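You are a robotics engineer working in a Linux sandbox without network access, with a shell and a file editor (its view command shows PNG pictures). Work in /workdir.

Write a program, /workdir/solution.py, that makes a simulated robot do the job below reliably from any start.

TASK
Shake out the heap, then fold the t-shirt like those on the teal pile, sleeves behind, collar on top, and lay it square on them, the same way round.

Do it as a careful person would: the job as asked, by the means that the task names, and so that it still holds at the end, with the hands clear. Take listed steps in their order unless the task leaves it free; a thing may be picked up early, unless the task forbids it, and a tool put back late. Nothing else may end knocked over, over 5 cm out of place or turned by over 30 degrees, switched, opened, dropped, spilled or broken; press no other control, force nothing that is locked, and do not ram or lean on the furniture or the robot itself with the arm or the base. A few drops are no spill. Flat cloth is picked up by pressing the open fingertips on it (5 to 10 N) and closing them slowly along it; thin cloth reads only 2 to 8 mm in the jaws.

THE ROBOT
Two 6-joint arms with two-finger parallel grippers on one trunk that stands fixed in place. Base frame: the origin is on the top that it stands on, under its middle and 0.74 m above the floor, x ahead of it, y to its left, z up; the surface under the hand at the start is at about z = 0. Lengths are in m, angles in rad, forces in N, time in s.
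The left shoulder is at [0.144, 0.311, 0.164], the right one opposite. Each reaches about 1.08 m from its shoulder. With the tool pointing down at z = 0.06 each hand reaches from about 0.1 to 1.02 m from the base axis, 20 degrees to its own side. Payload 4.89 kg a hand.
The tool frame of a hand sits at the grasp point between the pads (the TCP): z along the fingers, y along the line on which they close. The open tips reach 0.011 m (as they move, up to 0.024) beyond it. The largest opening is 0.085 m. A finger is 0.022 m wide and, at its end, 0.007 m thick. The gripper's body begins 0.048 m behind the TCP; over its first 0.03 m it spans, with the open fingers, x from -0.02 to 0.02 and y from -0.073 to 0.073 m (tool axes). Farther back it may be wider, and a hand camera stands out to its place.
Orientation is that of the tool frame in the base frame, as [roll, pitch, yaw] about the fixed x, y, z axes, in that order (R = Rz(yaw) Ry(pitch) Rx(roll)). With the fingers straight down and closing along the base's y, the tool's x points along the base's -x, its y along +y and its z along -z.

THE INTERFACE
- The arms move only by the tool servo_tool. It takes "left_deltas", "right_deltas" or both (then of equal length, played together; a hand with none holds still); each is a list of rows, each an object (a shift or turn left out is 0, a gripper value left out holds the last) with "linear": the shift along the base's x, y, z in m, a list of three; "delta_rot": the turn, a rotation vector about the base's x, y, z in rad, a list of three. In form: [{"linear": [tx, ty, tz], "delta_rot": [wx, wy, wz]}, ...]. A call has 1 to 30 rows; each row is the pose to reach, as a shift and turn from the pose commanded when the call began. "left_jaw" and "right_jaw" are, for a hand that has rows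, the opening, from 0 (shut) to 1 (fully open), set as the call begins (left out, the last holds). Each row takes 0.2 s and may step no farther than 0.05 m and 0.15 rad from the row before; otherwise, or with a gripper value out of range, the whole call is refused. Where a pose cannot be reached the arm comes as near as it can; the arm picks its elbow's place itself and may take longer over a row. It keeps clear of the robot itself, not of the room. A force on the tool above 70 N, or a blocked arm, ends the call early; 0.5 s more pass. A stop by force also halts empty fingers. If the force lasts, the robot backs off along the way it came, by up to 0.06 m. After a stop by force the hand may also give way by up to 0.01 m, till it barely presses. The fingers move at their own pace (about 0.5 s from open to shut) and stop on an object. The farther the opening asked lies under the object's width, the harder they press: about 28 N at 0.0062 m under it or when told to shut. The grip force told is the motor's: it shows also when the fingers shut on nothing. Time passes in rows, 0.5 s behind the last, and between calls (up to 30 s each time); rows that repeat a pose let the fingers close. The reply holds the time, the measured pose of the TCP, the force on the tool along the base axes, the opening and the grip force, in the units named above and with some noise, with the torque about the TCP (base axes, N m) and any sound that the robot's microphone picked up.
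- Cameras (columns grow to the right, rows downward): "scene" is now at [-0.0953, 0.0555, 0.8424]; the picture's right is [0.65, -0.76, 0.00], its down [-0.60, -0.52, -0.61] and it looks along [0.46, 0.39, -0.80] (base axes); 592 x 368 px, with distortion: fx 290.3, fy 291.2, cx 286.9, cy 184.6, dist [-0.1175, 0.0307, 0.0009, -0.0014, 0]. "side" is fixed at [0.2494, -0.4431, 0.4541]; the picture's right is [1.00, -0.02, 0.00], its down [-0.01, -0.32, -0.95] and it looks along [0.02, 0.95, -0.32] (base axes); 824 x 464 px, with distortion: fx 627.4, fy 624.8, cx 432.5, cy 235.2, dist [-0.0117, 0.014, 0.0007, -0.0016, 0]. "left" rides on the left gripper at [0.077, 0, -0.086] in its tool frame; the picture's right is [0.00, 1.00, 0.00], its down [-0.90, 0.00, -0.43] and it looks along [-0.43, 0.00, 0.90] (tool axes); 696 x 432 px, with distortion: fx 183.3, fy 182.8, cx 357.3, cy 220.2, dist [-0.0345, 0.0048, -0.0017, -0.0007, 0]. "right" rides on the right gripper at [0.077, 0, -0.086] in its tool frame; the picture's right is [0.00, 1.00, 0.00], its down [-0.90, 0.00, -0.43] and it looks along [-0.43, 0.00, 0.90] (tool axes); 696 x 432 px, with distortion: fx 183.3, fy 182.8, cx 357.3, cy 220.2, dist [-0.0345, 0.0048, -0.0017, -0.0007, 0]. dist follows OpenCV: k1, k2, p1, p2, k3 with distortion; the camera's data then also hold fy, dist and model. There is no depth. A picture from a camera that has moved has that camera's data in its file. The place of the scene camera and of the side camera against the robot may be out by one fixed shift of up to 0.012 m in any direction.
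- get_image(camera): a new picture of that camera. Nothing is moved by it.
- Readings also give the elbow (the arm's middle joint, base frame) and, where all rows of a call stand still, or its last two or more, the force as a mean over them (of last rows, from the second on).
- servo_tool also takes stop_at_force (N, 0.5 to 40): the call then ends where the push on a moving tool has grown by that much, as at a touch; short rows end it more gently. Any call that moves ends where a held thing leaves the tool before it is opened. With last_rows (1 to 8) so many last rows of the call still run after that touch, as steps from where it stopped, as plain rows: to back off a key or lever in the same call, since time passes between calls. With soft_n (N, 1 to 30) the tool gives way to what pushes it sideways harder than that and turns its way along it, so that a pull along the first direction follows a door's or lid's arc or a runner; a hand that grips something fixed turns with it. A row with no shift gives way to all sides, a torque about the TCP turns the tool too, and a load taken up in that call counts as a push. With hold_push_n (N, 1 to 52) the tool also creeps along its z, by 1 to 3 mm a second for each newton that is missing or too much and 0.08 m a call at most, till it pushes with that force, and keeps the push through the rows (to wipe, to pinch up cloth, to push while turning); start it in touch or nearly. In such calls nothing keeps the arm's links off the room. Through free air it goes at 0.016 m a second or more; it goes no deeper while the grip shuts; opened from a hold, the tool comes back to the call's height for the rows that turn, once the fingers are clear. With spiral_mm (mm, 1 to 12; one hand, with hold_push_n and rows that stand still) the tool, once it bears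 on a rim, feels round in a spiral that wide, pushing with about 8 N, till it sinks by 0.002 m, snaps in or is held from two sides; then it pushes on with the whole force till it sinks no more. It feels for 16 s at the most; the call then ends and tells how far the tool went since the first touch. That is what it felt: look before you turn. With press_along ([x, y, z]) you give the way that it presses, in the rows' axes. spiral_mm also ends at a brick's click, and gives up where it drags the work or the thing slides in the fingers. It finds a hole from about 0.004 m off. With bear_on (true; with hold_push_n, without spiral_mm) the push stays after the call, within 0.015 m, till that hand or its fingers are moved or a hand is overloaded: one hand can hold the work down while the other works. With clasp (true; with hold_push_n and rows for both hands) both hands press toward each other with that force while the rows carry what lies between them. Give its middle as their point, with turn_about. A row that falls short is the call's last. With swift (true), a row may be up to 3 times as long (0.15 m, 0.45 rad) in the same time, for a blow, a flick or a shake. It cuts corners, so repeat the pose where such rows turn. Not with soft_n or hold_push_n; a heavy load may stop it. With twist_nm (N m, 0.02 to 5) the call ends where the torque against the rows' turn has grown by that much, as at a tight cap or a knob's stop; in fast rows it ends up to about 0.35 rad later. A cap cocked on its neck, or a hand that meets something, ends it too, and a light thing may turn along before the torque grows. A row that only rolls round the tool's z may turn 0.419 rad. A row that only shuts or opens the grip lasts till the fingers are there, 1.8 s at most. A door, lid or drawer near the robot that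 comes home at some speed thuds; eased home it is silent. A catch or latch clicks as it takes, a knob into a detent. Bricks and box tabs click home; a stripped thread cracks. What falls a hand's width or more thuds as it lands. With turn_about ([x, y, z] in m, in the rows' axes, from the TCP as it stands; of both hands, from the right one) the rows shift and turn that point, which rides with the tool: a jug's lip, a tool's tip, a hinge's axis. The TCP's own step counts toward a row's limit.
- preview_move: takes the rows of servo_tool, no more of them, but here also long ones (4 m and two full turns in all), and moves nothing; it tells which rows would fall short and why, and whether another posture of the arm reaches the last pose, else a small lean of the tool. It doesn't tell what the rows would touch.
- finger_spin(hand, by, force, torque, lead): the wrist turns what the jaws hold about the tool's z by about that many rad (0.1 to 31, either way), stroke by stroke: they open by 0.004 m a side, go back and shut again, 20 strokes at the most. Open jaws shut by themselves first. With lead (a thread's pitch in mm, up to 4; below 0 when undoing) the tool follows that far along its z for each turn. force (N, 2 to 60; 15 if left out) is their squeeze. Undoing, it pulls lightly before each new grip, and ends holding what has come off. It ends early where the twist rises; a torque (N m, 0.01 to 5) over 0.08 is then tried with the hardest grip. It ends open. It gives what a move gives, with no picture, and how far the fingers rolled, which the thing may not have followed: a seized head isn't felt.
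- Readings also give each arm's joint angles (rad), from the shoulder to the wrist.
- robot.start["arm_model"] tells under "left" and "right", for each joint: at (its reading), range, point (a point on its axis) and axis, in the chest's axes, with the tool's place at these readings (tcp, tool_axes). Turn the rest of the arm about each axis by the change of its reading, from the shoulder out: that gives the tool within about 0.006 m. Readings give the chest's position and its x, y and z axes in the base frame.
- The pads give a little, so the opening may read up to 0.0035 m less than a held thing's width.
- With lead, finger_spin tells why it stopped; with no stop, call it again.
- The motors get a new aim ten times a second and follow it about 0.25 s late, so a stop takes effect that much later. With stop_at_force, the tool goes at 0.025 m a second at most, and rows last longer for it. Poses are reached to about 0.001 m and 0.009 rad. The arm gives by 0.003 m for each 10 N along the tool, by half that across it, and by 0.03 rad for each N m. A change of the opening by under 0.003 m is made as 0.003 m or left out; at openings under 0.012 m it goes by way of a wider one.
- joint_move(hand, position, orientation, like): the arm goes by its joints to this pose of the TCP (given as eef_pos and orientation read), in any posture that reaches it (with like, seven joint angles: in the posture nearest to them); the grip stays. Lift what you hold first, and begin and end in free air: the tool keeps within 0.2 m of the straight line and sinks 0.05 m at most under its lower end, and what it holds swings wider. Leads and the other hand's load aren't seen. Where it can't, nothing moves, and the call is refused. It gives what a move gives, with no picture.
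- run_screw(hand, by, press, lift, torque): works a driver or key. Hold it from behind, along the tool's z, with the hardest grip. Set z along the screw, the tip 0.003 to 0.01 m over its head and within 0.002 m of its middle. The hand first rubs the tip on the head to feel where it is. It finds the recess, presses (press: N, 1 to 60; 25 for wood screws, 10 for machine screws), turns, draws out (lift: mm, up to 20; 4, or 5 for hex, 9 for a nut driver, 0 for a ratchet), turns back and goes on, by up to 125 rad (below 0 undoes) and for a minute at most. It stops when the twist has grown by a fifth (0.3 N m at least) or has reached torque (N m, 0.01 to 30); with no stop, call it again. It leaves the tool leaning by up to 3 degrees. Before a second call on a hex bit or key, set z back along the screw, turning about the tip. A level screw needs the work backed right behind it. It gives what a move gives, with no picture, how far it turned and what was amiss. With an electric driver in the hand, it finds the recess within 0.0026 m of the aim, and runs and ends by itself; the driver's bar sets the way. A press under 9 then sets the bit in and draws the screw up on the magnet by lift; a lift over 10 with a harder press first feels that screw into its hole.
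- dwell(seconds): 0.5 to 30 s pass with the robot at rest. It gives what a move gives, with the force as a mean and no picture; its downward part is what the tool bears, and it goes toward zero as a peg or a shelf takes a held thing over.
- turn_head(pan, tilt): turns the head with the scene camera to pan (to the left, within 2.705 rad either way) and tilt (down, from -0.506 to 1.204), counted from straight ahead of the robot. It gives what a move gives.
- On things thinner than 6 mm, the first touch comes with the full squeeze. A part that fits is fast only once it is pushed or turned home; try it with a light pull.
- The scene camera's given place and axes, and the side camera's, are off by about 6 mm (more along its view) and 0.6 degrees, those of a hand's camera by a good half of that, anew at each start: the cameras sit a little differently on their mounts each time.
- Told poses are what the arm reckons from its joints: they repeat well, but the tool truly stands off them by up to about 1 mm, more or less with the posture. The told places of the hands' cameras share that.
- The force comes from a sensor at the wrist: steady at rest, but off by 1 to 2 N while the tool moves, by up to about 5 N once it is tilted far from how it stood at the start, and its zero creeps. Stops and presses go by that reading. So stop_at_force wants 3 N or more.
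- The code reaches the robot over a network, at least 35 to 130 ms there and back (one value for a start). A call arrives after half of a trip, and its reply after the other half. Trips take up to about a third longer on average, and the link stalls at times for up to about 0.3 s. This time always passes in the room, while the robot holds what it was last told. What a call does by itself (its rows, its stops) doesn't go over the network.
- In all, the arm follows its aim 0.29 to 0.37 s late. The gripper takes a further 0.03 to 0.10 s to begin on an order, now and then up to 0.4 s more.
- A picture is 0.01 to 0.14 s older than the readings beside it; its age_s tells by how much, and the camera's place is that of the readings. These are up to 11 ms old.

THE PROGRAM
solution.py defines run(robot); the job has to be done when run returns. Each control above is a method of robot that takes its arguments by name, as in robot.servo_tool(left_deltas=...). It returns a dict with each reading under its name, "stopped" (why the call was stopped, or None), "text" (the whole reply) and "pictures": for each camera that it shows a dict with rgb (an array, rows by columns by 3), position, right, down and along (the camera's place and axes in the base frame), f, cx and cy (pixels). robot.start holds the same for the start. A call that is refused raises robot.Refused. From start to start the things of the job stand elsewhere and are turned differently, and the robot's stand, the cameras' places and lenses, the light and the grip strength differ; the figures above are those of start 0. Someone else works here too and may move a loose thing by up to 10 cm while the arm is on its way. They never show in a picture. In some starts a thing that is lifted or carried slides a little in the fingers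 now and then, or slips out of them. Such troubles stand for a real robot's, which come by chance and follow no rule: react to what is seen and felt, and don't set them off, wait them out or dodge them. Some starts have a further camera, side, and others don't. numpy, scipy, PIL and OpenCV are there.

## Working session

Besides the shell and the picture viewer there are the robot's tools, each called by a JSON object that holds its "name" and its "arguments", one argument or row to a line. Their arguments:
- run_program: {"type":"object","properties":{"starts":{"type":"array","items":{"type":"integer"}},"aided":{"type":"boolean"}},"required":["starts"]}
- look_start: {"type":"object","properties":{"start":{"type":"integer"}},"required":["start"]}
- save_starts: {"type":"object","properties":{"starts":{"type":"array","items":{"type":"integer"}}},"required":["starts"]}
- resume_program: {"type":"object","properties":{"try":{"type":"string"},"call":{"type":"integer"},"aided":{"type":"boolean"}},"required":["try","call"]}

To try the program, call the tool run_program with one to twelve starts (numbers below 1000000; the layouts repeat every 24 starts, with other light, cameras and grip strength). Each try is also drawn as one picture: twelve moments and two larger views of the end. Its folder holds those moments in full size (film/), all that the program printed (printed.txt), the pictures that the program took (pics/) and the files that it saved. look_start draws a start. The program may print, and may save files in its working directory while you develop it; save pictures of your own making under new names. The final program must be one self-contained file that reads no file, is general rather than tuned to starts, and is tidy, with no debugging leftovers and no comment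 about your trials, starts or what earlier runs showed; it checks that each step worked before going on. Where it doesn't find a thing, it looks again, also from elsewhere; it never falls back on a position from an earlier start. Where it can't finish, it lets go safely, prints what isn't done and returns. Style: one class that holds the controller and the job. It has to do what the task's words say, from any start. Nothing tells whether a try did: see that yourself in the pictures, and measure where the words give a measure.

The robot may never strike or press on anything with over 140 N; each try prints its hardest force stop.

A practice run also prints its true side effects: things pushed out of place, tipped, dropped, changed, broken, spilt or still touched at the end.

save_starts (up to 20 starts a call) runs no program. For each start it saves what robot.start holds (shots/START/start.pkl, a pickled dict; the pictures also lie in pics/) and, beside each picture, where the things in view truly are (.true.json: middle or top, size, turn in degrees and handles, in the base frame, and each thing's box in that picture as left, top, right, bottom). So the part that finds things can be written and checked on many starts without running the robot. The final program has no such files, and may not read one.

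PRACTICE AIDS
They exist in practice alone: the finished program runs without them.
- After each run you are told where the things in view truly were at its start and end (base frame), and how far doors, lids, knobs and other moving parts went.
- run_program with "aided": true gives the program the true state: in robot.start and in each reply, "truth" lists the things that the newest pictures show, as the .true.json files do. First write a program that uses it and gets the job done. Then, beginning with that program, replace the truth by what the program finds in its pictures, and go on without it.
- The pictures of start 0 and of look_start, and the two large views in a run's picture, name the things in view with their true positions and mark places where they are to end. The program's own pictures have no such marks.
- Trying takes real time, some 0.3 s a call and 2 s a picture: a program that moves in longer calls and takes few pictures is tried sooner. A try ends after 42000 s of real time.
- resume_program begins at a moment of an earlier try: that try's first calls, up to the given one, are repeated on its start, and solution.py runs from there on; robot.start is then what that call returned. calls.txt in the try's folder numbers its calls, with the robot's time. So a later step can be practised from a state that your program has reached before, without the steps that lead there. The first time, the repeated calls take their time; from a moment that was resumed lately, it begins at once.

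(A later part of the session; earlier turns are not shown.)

```bash
cd /workdir && wc -l src/*.py && cat src/a_model.py src/b_see.py
```

```text
  168 src/a_model.py
  219 src/b_see.py
  141 src/c_move.py
  274 src/d_plan.py
  169 src/e_job.py
   49 src/z_dev.py
   10 src/zz_var.py
 1030 total
"""Shakes out a t-shirt, folds it like those on the pile and lays it square on them."""
import cv2
import numpy as np
from scipy import ndimage
from scipy.spatial.transform import Rotation

HANDS = ("left", "right")
OTHER = {"left": "right", "right": "left"}
SIDE = {"left": 1.0, "right": -1.0}
SHOULDER = np.array([0.06, 0.42, 0.164])    # where the left arm's first two axes meet
TIP = 0.024                                 # from the TCP to the shut fingertips
HOVER = np.array([0, 0, 0.085, 0, 0, 0])    # from a pinch to the pose that it is approached from
CELL = 0.002                                # grid of the plan views
LENGTH, WIDTH, SPAN = 0.44, 0.315, 0.52     # the shirt lying flat
CUFF_SPAN = 0.464                           # between two pinches on its cuffs
INSET = 0.017                               # from both edges of a corner to its pinch
FOOTINGS = (((0.06, 0.42), 0.075), ((0.06, -0.42), 0.075), ((0.0, 0.0), 0.06))  # the robot on the table
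SIDE_SLACK = np.array([0.012, 0.008])       # cloth that the bend takes up at the sleeve and at the hem

# Ways down for hanging cloth, as (distance before the end, height); the packet's in its own lengths.
LAY_BY_CUFFS = ((-0.34, 0.40), (-0.34, 0.29), (-0.22, 0.17), (-0.11, 0.105), (0, 0.04))
LAY_BY_HEM = ((-0.47, 0.49), (-0.47, 0.43), (-0.33, 0.27), (-0.235, 0.185), (-0.14, 0.10), (-0.04, 0.03), (0, 0.014))
LAY_PACKET = ((-1.0, 1.15), (-1.0, 0.88), (-0.72, 0.68), (-0.42, 0.44), (-0.17, 0.2), (0, 0))

# Lean at the pinch and at the end, and the costs of closing along the fold, aslant and square to it.
GRIPS = {"hem": (0.4, 0.8, (0, 0, 0)), "plain": (0, 0, (0.5, 0, 0)), "sleeve": (0.3, 0.8, None),
         "side": (0.3, 0.8, (0, 0.3, 9)), "collar": (0.5, 1.0, (0, 0, 0)), "packet": (0.2, 0, (0, 0, 0))}


class ShirtFolder:
    """A hand's pose is [x, y, z, yaw, lean_x, lean_y]: the place of its fingertips, its turn
    about the vertical, and the direction and angle in which the wrist leans over."""

    def __init__(self, robot):
        self.robot = robot
        self.state = robot.start
        self.table = None
        self.pile = None

    # ---------------------------------------------------------------- geometry

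    @staticmethod
    def unit(angle):
        return np.stack([np.cos(angle), np.sin(angle)], -1)

    @staticmethod
    def angle(vector):
        return np.arctan2(vector[..., 1], vector[..., 0])

    @staticmethod
    def wrap(angle):
        return (angle + np.pi) % (2 * np.pi) - np.pi

    def axes(self, heading):
        """Rows: the direction of a heading and the direction to its left."""
        return np.stack([self.unit(heading), self.unit(heading + np.pi / 2)], -2)

    @staticmethod
    def to_segment(points, a, b):
        a, d = np.asarray(a, float), np.subtract(b, a)
        t = np.clip(((points - a) * d).sum(-1) / (d * d).sum(-1), 0, 1)
        return np.linalg.norm(points - a - t[..., None] * d, axis=-1)

    def to_box(self, points, box):
        """Distance in plan from a box (centre, heading, size); negative inside."""
        d = np.abs((points[..., :2] - box["centre"]) @ self.axes(box["heading"]).T) - box["size"] / 2
        return np.linalg.norm(np.maximum(d, 0), axis=-1) + np.minimum(d.max(-1), 0)

    # ---------------------------------------------------------------- model of the robot

    @staticmethod
    def frame(poses):
        """TCP and tool axes (as columns) of poses."""
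        flat = poses.reshape(-1, 6)
        c, s, o = np.cos(flat[:, 3]), np.sin(flat[:, 3]), np.zeros(len(flat))
        upright = np.stack([-c, -s, o, -s, c, o, o, o, o - 1], -1).reshape(-1, 3, 3)
        lean = Rotation.from_rotvec(np.stack([-flat[:, 5], flat[:, 4], o], -1)).as_matrix()
        rot = (lean @ upright).reshape(poses.shape[:-1] + (3, 3))
        return poses[..., :3] - TIP * rot[..., 2], rot

    def pose(self, hand):
        rot = Rotation.from_euler("xyz", self.state[hand + "_orientation"]).as_matrix()
        up = -rot[:, 2]
        lean = up[:2] / np.sinc(np.arccos(min(up[2], 1.0)) / np.pi)
        upright = Rotation.from_rotvec([lean[1], -lean[0], 0]).as_matrix() @ rot
        joints = self.state[hand + "_joint angles"]
        near = SIDE[hand] * (joints[-1] - joints[0])
        yaw = near + self.wrap(self.angle(-upright[:2, 0]) - near)
        return np.r_[self.state[hand + "_eef_pos"] + TIP * rot[:, 2], yaw, lean]

    RADII = np.array([0.062] * 2 + [0.05] * 4 + [0.062] * 3 + [0.042] * 4 + [0.045] * 8
                     + [0.032, 0.032, 0.028, 0.028, 0.025, 0.02, 0.02])

    def arm(self, hand, poses):
        """Joint angles, the wrist's distance from the base axis, and spheres that fill the arm:
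        0-1 shoulder, 2-5 upper arm, 6-8 elbow, 9-12 forearm, 13-16 wrist, 17-27 hand."""
        mirror = np.array([1, SIDE[hand], 1])
        tcp, rot = self.frame(poses)
        tcp, x, y, z = tcp * mirror, rot[..., 0] * mirror, rot[..., 1] * mirror * SIDE[hand], rot[..., 2] * mirror
        wrist = tcp - 0.242 * z
        radius = np.linalg.norm((wrist - SHOULDER)[..., :2], axis=-1)
        azimuth = self.angle(wrist - SHOULDER) + np.arcsin(np.minimum(0.134 / radius, 1))
        u = np.stack([np.cos(azimuth), np.sin(azimuth), 0 * azimuth], -1)
        v = np.stack([-u[..., 1], u[..., 0], u[..., 2]], -1)
        a = np.cross(z, v)
        a /= np.maximum(np.linalg.norm(a, axis=-1, keepdims=True), 1e-6)
        joint = wrist - 0.1 * a
        out, rise = ((joint - SHOULDER) * u).sum(-1), joint[..., 2] - SHOULDER[2]
        stretch = np.hypot(out, rise)
        q3 = np.arccos(np.clip((stretch ** 2 - 0.425 ** 2 - 0.392 ** 2) / (2 * 0.425 * 0.392), -1, 1))
        q2 = np.arctan2(out, rise) - np.arctan2(0.392 * np.sin(q3), 0.425 + 0.392 * np.cos(q3))
        q5 = np.arccos(np.clip((z * v).sum(-1), -1, 1))
        near = SIDE[hand] * poses[..., 3] - azimuth
        q6 = near + self.wrap(np.arctan2(-(a * y).sum(-1), -(a * x).sum(-1)) - near)
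        upper = 0.425 * (np.sin(q2)[..., None] * u + np.cos(q2)[..., None] * [0, 0, 1])
        elbow, knuckle = SHOULDER + upper, joint + 0.134 * v
        spheres = [SHOULDER - k * v for k in (0.08, 0.145)]
        spheres += [SHOULDER + k * upper - 0.138 * v for k in (0.2, 0.4, 0.6, 0.8)]
        spheres += [elbow - k * v for k in (0.145, 0.08, 0.02)]
        spheres += [elbow + k * (knuckle - elbow) - 0.007 * v for k in (0.2, 0.4, 0.6, 0.8)]
        spheres += [knuckle - k * v for k in (-0.01, 0.06)] + [joint + k * a for k in (-0.015, 0.045)]
        spheres += [tcp - k * z for k in (0.255, 0.2, 0.15, 0.105)]
        spheres += [tcp - 0.07 * z + k * y for k in (-0.035, 0.035)]
        spheres += [tcp - 0.097 * z + 0.078 * x + k * y for k in (-0.012, 0.012)] + [tcp - 0.1 * z - 0.05 * x]
        spheres += [tcp - 0.025 * z + k * y for k in (-0.04, 0.04)]
        joints = {"q1": -azimuth, "q2": q2, "q3": q3, "q5": q5, "q6": q6, "radius": radius, "stretch": stretch}
        return joints, np.stack(spheres, -2) * mirror

    def gap(self, first, a, second, b):
        """Least gap between the spheres a of one set and the spheres b of another."""
        p, q = first[..., a, :], second[..., b, :]
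        square = (p * p).sum(-1)[..., :, None] + (q * q).sum(-1)[..., None, :] - 2 * p @ np.swapaxes(q, -1, -2)
        return (np.sqrt(np.maximum(square, 0)) - self.RADII[a, None] - self.RADII[b]).min((-1, -2))

    def slack(self, hand, poses):
        """How far poses keep from the arm's limits, the robot's body and the room; and the spheres."""
        q, s = self.arm(hand, poses)
        r, part = self.RADII, np.s_
        base = np.array([[0.06, 0.42 * SIDE[hand], 0], [0.06, 0.42 * SIDE[hand], 0.17]])
        limits = [0.2 * (2.9 - abs(q["q1"])), 0.2 * (q["q2"] + 1.55), 0.2 * (2.76 - q["q3"]),
                  0.1 * (1.3 - abs(q["q5"] - np.pi / 2)), 0.2 * (3.0 - abs(q["q6"])),
                  q["radius"] - 0.16, 0.812 - q["stretch"],
                  (self.to_segment(s[..., 13:, :], *base) - r[13:]).min(-1) - 0.105,
                  self.gap(s, part[17:], s, part[:2]) - 0.025, self.gap(s, part[17:], s, part[2:6]) - 0.07,
                  self.gap(s, part[13:17], s, part[:6]) - 0.034,
                  (self.to_segment(s, [0.008, 0, 0], [-0.17, 0, 0.83]) - r).min(-1) - 0.035,
                  (self.to_segment(s[..., 13:, :], [-0.03, 0, 0.06], [0.03, 0, 0.06]) - r[13:]).min(-1) - 0.045,
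                  (s[..., 9:26, 2] - r[9:26]).min(-1) + 0.003]
        if self.table:
            for normal, offset, wall in self.table:
                beyond = s[..., :2] @ normal + r - offset
                room = -0.015 - beyond if wall else np.maximum(0.18 - beyond, s[..., 2] - r - 0.33)
                limits.append(room[..., 6:].min(-1))
        if self.pile:
            over = s[..., 13:26, 2] - self.pile["top"]
            beside = np.maximum(self.to_box(s[..., 13:26, :], self.pile), 0)
            limits.append((np.hypot(beside, np.maximum(over, 0)) - r[13:26]).min(-1) - 0.005)
        return np.min(limits, 0), s

    def apart(self, first, second):
        """The same for the two arms against each other."""
        return np.minimum(self.gap(first, np.s_[:26], second, np.s_[:26]) - 0.03,
                          self.gap(first, np.s_[17:], second, np.s_[17:]) - 0.015)

    @staticmethod
    def strain(slack):
        """Cost of a slack: small in the last 2.5 cm, steep beyond the limit."""
        return 0.5 * np.clip(1 - slack / 0.025, 0, 1) ** 2 + np.where(slack < 0, 3 - 400 * slack, 0)

    # ---------------------------------------------------------------- pictures

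    @staticmethod
    def project(picture, points):
        """Pixel of each point, and whether it lies in the picture."""
        d = points - picture["position"]
        depth = d @ picture["along"]
        x, y = (d @ picture[k] / np.maximum(depth, 1e-3) for k in ("right", "down"))
        k1, k2, p1, p2, k3 = picture.get("dist", np.zeros(5))
        r2 = x * x + y * y
        radial = 1 + r2 * (k1 + r2 * (k2 + r2 * k3))
        u = picture["f"] * (x * radial + 2 * p1 * x * y + p2 * (r2 + 2 * x * x)) + picture["cx"]
        v = picture.get("fy", picture["f"]) * (y * radial + p1 * (r2 + 2 * y * y) + 2 * p2 * x * y) + picture["cy"]
        rows, columns = picture["rgb"].shape[:2]
        inside = (depth > 0.01) & (r2 < 6) & (u > 1) & (u < columns - 2) & (v > 1) & (v < rows - 2)
        return np.where(inside, u, -1).astype("f4"), np.where(inside, v, -1).astype("f4"), inside

    def hidden(self, eye, points, spheres, radii):
        """Whether a sphere stands between the eye (..., 3) and each of the points (n, 3)."""
        rays = points - eye[..., None, :]
        rays /= np.linalg.norm(rays, axis=-1, keepdims=True)
        centres = spheres - eye[..., None, :]
        tangent = np.sqrt(np.maximum((centres ** 2).sum(-1) - radii ** 2, 1e-6))
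        return (rays @ np.swapaxes(centres, -1, -2) > tangent[..., None, :]).any(-1)

    def screens(self, hand, poses, own_camera):
        """Spheres and radii of an arm as far as it can block a view."""
        spheres, radii = self.arm(hand, poses)[1], self.RADII + 0.012
        radii[2:6] += 0.008
        tcp, rot = self.frame(poses)
        fingers = [tcp + z * rot[..., 2] + y * rot[..., 1] for z in (-0.02, -0.005, 0.008) for y in (-0.048, 0.048)]
        base = [tcp * 0 + [0.06, 0.42 * SIDE[hand], z] for z in (0.02, 0.1, 0.17)]
        keep = np.r_[:23] if own_camera else np.r_[:28]
        if own_camera:
            radii[19:23] = 0.04, 0.04, 0.028, 0.028
        return (np.concatenate([spheres[..., keep, :], np.stack(fingers + base, -2)], -2),
                np.r_[radii[keep], [0.016] * 6, [0.08] * 3])

    def picture(self, camera):
        picture = dict(self.robot.get_image(camera=camera)["pictures"][camera])
        for key in ("position", "right", "down", "along"):
            picture[key] = np.asarray(picture[key], float)
        parts = [self.screens(hand, self.pose(hand), hand == camera) for hand in HANDS]
        pole = np.linspace([0.03, 0, 0.03], [-0.09, 0, 0.45], 9)
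        picture["screens"] = (np.concatenate([parts[0][0], parts[1][0], pole]),
                              np.r_[parts[0][1], parts[1][1], [0.05] * 9])
        return picture

    def plan_view(self, picture, centre, reach, z=0.004, cell=CELL):
        """The picture redrawn on a level grid: its points, their colours, and which are in sight."""
        steps = np.arange(-reach, reach, cell)
        grid = np.stack(np.meshgrid(centre[0] + steps, centre[1] + steps, indexing="ij"), -1)
        points = np.concatenate([grid, np.full(grid.shape[:2] + (1,), z)], -1)
        u, v, inside = self.project(picture, points)
        colours = cv2.remap(picture["rgb"].astype("f4"), u, v, cv2.INTER_LINEAR)
        coarse = points[::3, ::3]
        blocked = self.hidden(picture["position"], coarse.reshape(-1, 3), *picture["screens"])
        blocked = np.kron(blocked.reshape(coarse.shape[:2]), np.ones((3, 3), bool))[:len(steps), :len(steps)]
        return grid, colours, inside & ~blocked

    @staticmethod
    def balanced(colours, seen):
        """Colours divided by that of the bare table, which is the commonest pale one."""
        sample = colours[seen]
        pale = sample[(np.ptp(sample, axis=1) < 0.3 * sample.max(1)) & (sample[:, 0] > 0.6 * sample[:, 0].mean())]
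        return colours / np.maximum(np.median(pale, 0), 1) if len(pale) else colours / 128

    def teal(self, colours, seen):
        red, green, blue = np.moveaxis(cv2.GaussianBlur(self.balanced(colours, seen), (0, 0), 0.7), -1, 0)
        sure = seen & (green - red > 0.16 * (green + red) + 0.02) & (blue < 1.17 * green)
        if not sure.any():
            return sure
        fringe = seen & ndimage.binary_dilation(sure, iterations=2)
        return sure | (fringe & (green - red > 0.5 * np.median((green - red)[sure])))

    def find_table(self, pictures):
        """The table's four sides as (outward normal, offset, whether a wall stands on it)."""
        places, slopes, tints = [], [], []
        for picture in pictures:
            grid, colours, seen = self.plan_view(picture, (0.3, 0), 1.2, 0, 0.005)
            logs = cv2.GaussianBlur(np.log(self.balanced(colours, seen) + 0.06), (0, 0), 1.0)
            near_cloth = ndimage.binary_dilation(self.teal(colours, seen), iterations=9)
            seen = ndimage.binary_erosion(seen, iterations=5) & ~near_cloth
            slope = np.stack(np.gradient(logs, axis=(0, 1)), -1)
            places.append(grid[seen])
            slopes.append((slope / (np.linalg.norm(slope, axis=(-1, -2), keepdims=True) + 0.01))[seen])
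            tints.append((logs[..., 0] - logs[..., 2])[seen])
        places, slopes, tints = (np.concatenate(x) for x in (places, slopes, tints))

        def edges(heading, keep):
            """Strength of long straight edges square to a heading, by offset in 5 mm steps."""
            bins = np.round(places[keep] @ self.unit(heading) / 0.005).astype(int) + 400
            across = slopes[keep] @ self.unit(heading)
            mean = np.array([np.bincount(bins, across[:, k], 800) for k in range(3)])
            mean /= np.bincount(bins, minlength=800) + 40
            return np.linalg.norm(mean - ndimage.median_filter(mean, (1, 15)), axis=0)

        def squareness(heading):
            return sum((edges(heading + k * np.pi / 2, np.s_[::3]) ** 2).sum() for k in (0, 1))

        def abreast(k):
            return np.all([places @ normals[k - j] < max(offsets[k - j], 0.2) for j in (1, 3)], 0)

        heading = max(np.radians(np.arange(0, 90, 1.5)), key=squareness)
        heading = max(heading + np.radians(np.arange(-1, 1.1, 0.25)), key=squareness)
        normals = [self.unit(heading + k * np.pi / 2) for k in range(4)]
        offsets = np.full(4, 0.5)
        for k in list(range(4)) * 2:
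            strength = edges(heading + k * np.pi / 2, abreast(k))[410:]
            peaks = (strength > max(0.2, 0.45 * strength.max())) & (strength == ndimage.maximum_filter(strength, 5))
            offsets[k] = 0.05 + 0.005 * peaks.argmax() if peaks.any() else 1.0
        sides = []
        for k in range(4):
            beyond = abreast(k) & (abs(places @ normals[k] - offsets[k] - 0.14) < 0.11)
            open_side = beyond.sum() > 200 and np.mean(tints[beyond] > 0.2) > 0.35
            sides.append((normals[k], offsets[k], not open_side))
        return sides

    def on_table(self, points):
        """How far points lie inside the table's edges."""
        return np.min([offset - points[..., :2] @ normal for normal, offset, _ in self.table], 0)

    def blobs(self, grid, mask, least):
        """The patches of a mask that cover at least that area, largest first."""
        labels, count = ndimage.label(mask)
        areas = np.bincount(labels.ravel())[1:] * (grid[1, 0, 0] - grid[0, 0, 0]) ** 2
        return [labels == k + 1 for k in np.argsort(-areas) if areas[k] >= least]

    @staticmethod
    def hull(mask):
        corners = cv2.convexHull(cv2.findNonZero(mask.astype("u1")))
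        return cv2.fillConvexPoly(np.zeros(mask.shape, "u1"), corners, 1) > 0

    def box_round(self, points, heading=None):
        """The least box round points, its heading the one nearest to the given one."""
        found = np.radians(cv2.minAreaRect((points * 1000).astype("f4"))[2])
        if heading is not None:
            found = heading + self.wrap(4 * (found - heading)) / 4
        local = points @ self.axes(found).T
        low, high = local.min(0), local.max(0)
        return {"centre": (low + high) / 2 @ self.axes(found), "heading": found, "size": high - low + CELL}

    def find_things(self, pictures):
        """Rough places of the pile, which is square and shows its print, and of the heap."""
        votes, looks = 0, 0
        for picture in pictures:
            grid, colours, seen = self.plan_view(picture, (0.3, 0), 1.1, 0.03, 0.005)
            votes, looks = votes + self.teal(colours, seen), looks + seen
        cloth = ndimage.binary_closing((votes > 0.45 * looks) & (self.on_table(grid) > -0.02))
        found = []
        for blob in self.blobs(grid, cloth, 0.003):
            filled = ndimage.binary_fill_holes(blob)
            box = self.box_round(grid[filled])
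            likeness = filled.sum() * 0.005 ** 2 / box["size"].prod() + 2 * (1 - blob.sum() / filled.sum())
            found.append((likeness - 4 * abs(box["size"] - 0.21).max(), box["centre"]))
        found.sort(key=lambda item: -item[0])
        return [centre for _, centre in found]

    def measure_pile(self, picture, centre, top):
        """The pile as a box that heads toward its collar, which lies away from the print."""
        grid, colours, seen = self.plan_view(picture, centre, 0.26, top - 0.005)
        cloth = ndimage.binary_opening(self.teal(colours, seen), iterations=2)
        blobs = self.blobs(grid, cloth, 0.015)
        if not blobs:
            return None
        blob = min(blobs, key=lambda b: np.linalg.norm(grid[b].mean(0) - centre))
        whole = self.hull(blob)
        box = self.box_round(grid[whole])
        printed = ndimage.binary_erosion(whole, iterations=8) & seen & ~cloth
        if printed.sum() < 100 or box["size"].max() > 0.3 or (ndimage.binary_dilation(whole) & ~seen).sum() > 400:
            return None
        away = box["centre"] - grid[printed].mean(0)
        return dict(self.box_round(grid[whole], self.angle(away)), top=top)

    def height_of(self, first, second, centre):
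        """The height at which two pictures of a patterned top agree best."""
        def likeness(z):
            (_, a, seen_a), (_, b, seen_b) = (self.plan_view(p, centre, 0.07, z) for p in (first, second))
            both = seen_a & seen_b
            return np.corrcoef(a[both][:, 0], b[both][:, 0])[0, 1] if both.sum() > 500 else -1
        return max(np.arange(0.01, 0.13, 0.002), key=likeness)

    def outline(self, picture, centre, reach, z=0.004):
        """The shirt in a picture: its points, how deep each lies within it, and how much print shows."""
        grid, colours, seen = self.plan_view(picture, centre, reach, z)
        seen &= self.on_table(grid) > -0.05
        cloth = self.teal(colours, seen)
        if self.pile:
            eye = picture["position"]
            for level in np.linspace(0, self.pile["top"], 4):
                cloth &= self.to_box(eye[:2] + (grid - eye[:2]) * (eye[2] - level) / (eye[2] - z), self.pile) > 0.008
        blobs = self.blobs(grid, ndimage.binary_opening(cloth), 0.01)
        if not blobs:
            return None
        whole = ndimage.binary_fill_holes(blobs[0])
        seen[[0, -1]], seen[:, [0, -1]] = False, False
        return {"points": grid[whole], "depth": ndimage.distance_transform_edt(whole)[whole] * CELL - CELL / 2,
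                "print": (whole & seen & ~cloth).sum() * CELL ** 2, "area": whole.sum() * CELL ** 2,
                "cut": (ndimage.binary_dilation(whole) & ~seen).sum() * CELL}

    def outermost(self, shape, heading, inset=INSET):
        """The point farthest toward a heading that lies that far within the outline."""
        inner = shape["points"][shape["depth"] >= inset - CELL / 4]
        reach = inner @ self.unit(heading)
        return inner[reach > reach.max() - 0.0015].mean(0)

    def find_cuffs(self, shape):
        """The two right-angled corners that lie farthest apart, each as its pinch and outward heading."""
        points, rim = shape["points"][shape["depth"] < 0.03], shape["points"][shape["depth"] < CELL]
        distance = np.linalg.norm(rim[:, None] - points, axis=-1)
        small, large = ((distance < r).sum(1) * CELL ** 2 / (np.pi * r * r) for r in (0.013, 0.026))
        blunt = np.maximum(large - 0.31, 0) + np.maximum(large - small + 0.02, 0)
        score = np.linalg.norm(rim[:, None] - rim, axis=-1) - 0.12 * (blunt[:, None] + blunt)
        cuffs = []
        for k in np.unravel_index(score.argmax(), score.shape):
            heading = self.angle(rim[k] - points[distance[k] < 0.026].mean(0))
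            cuffs.append((rim[k] - 0.024 * self.unit(heading), heading))
        return cuffs
```

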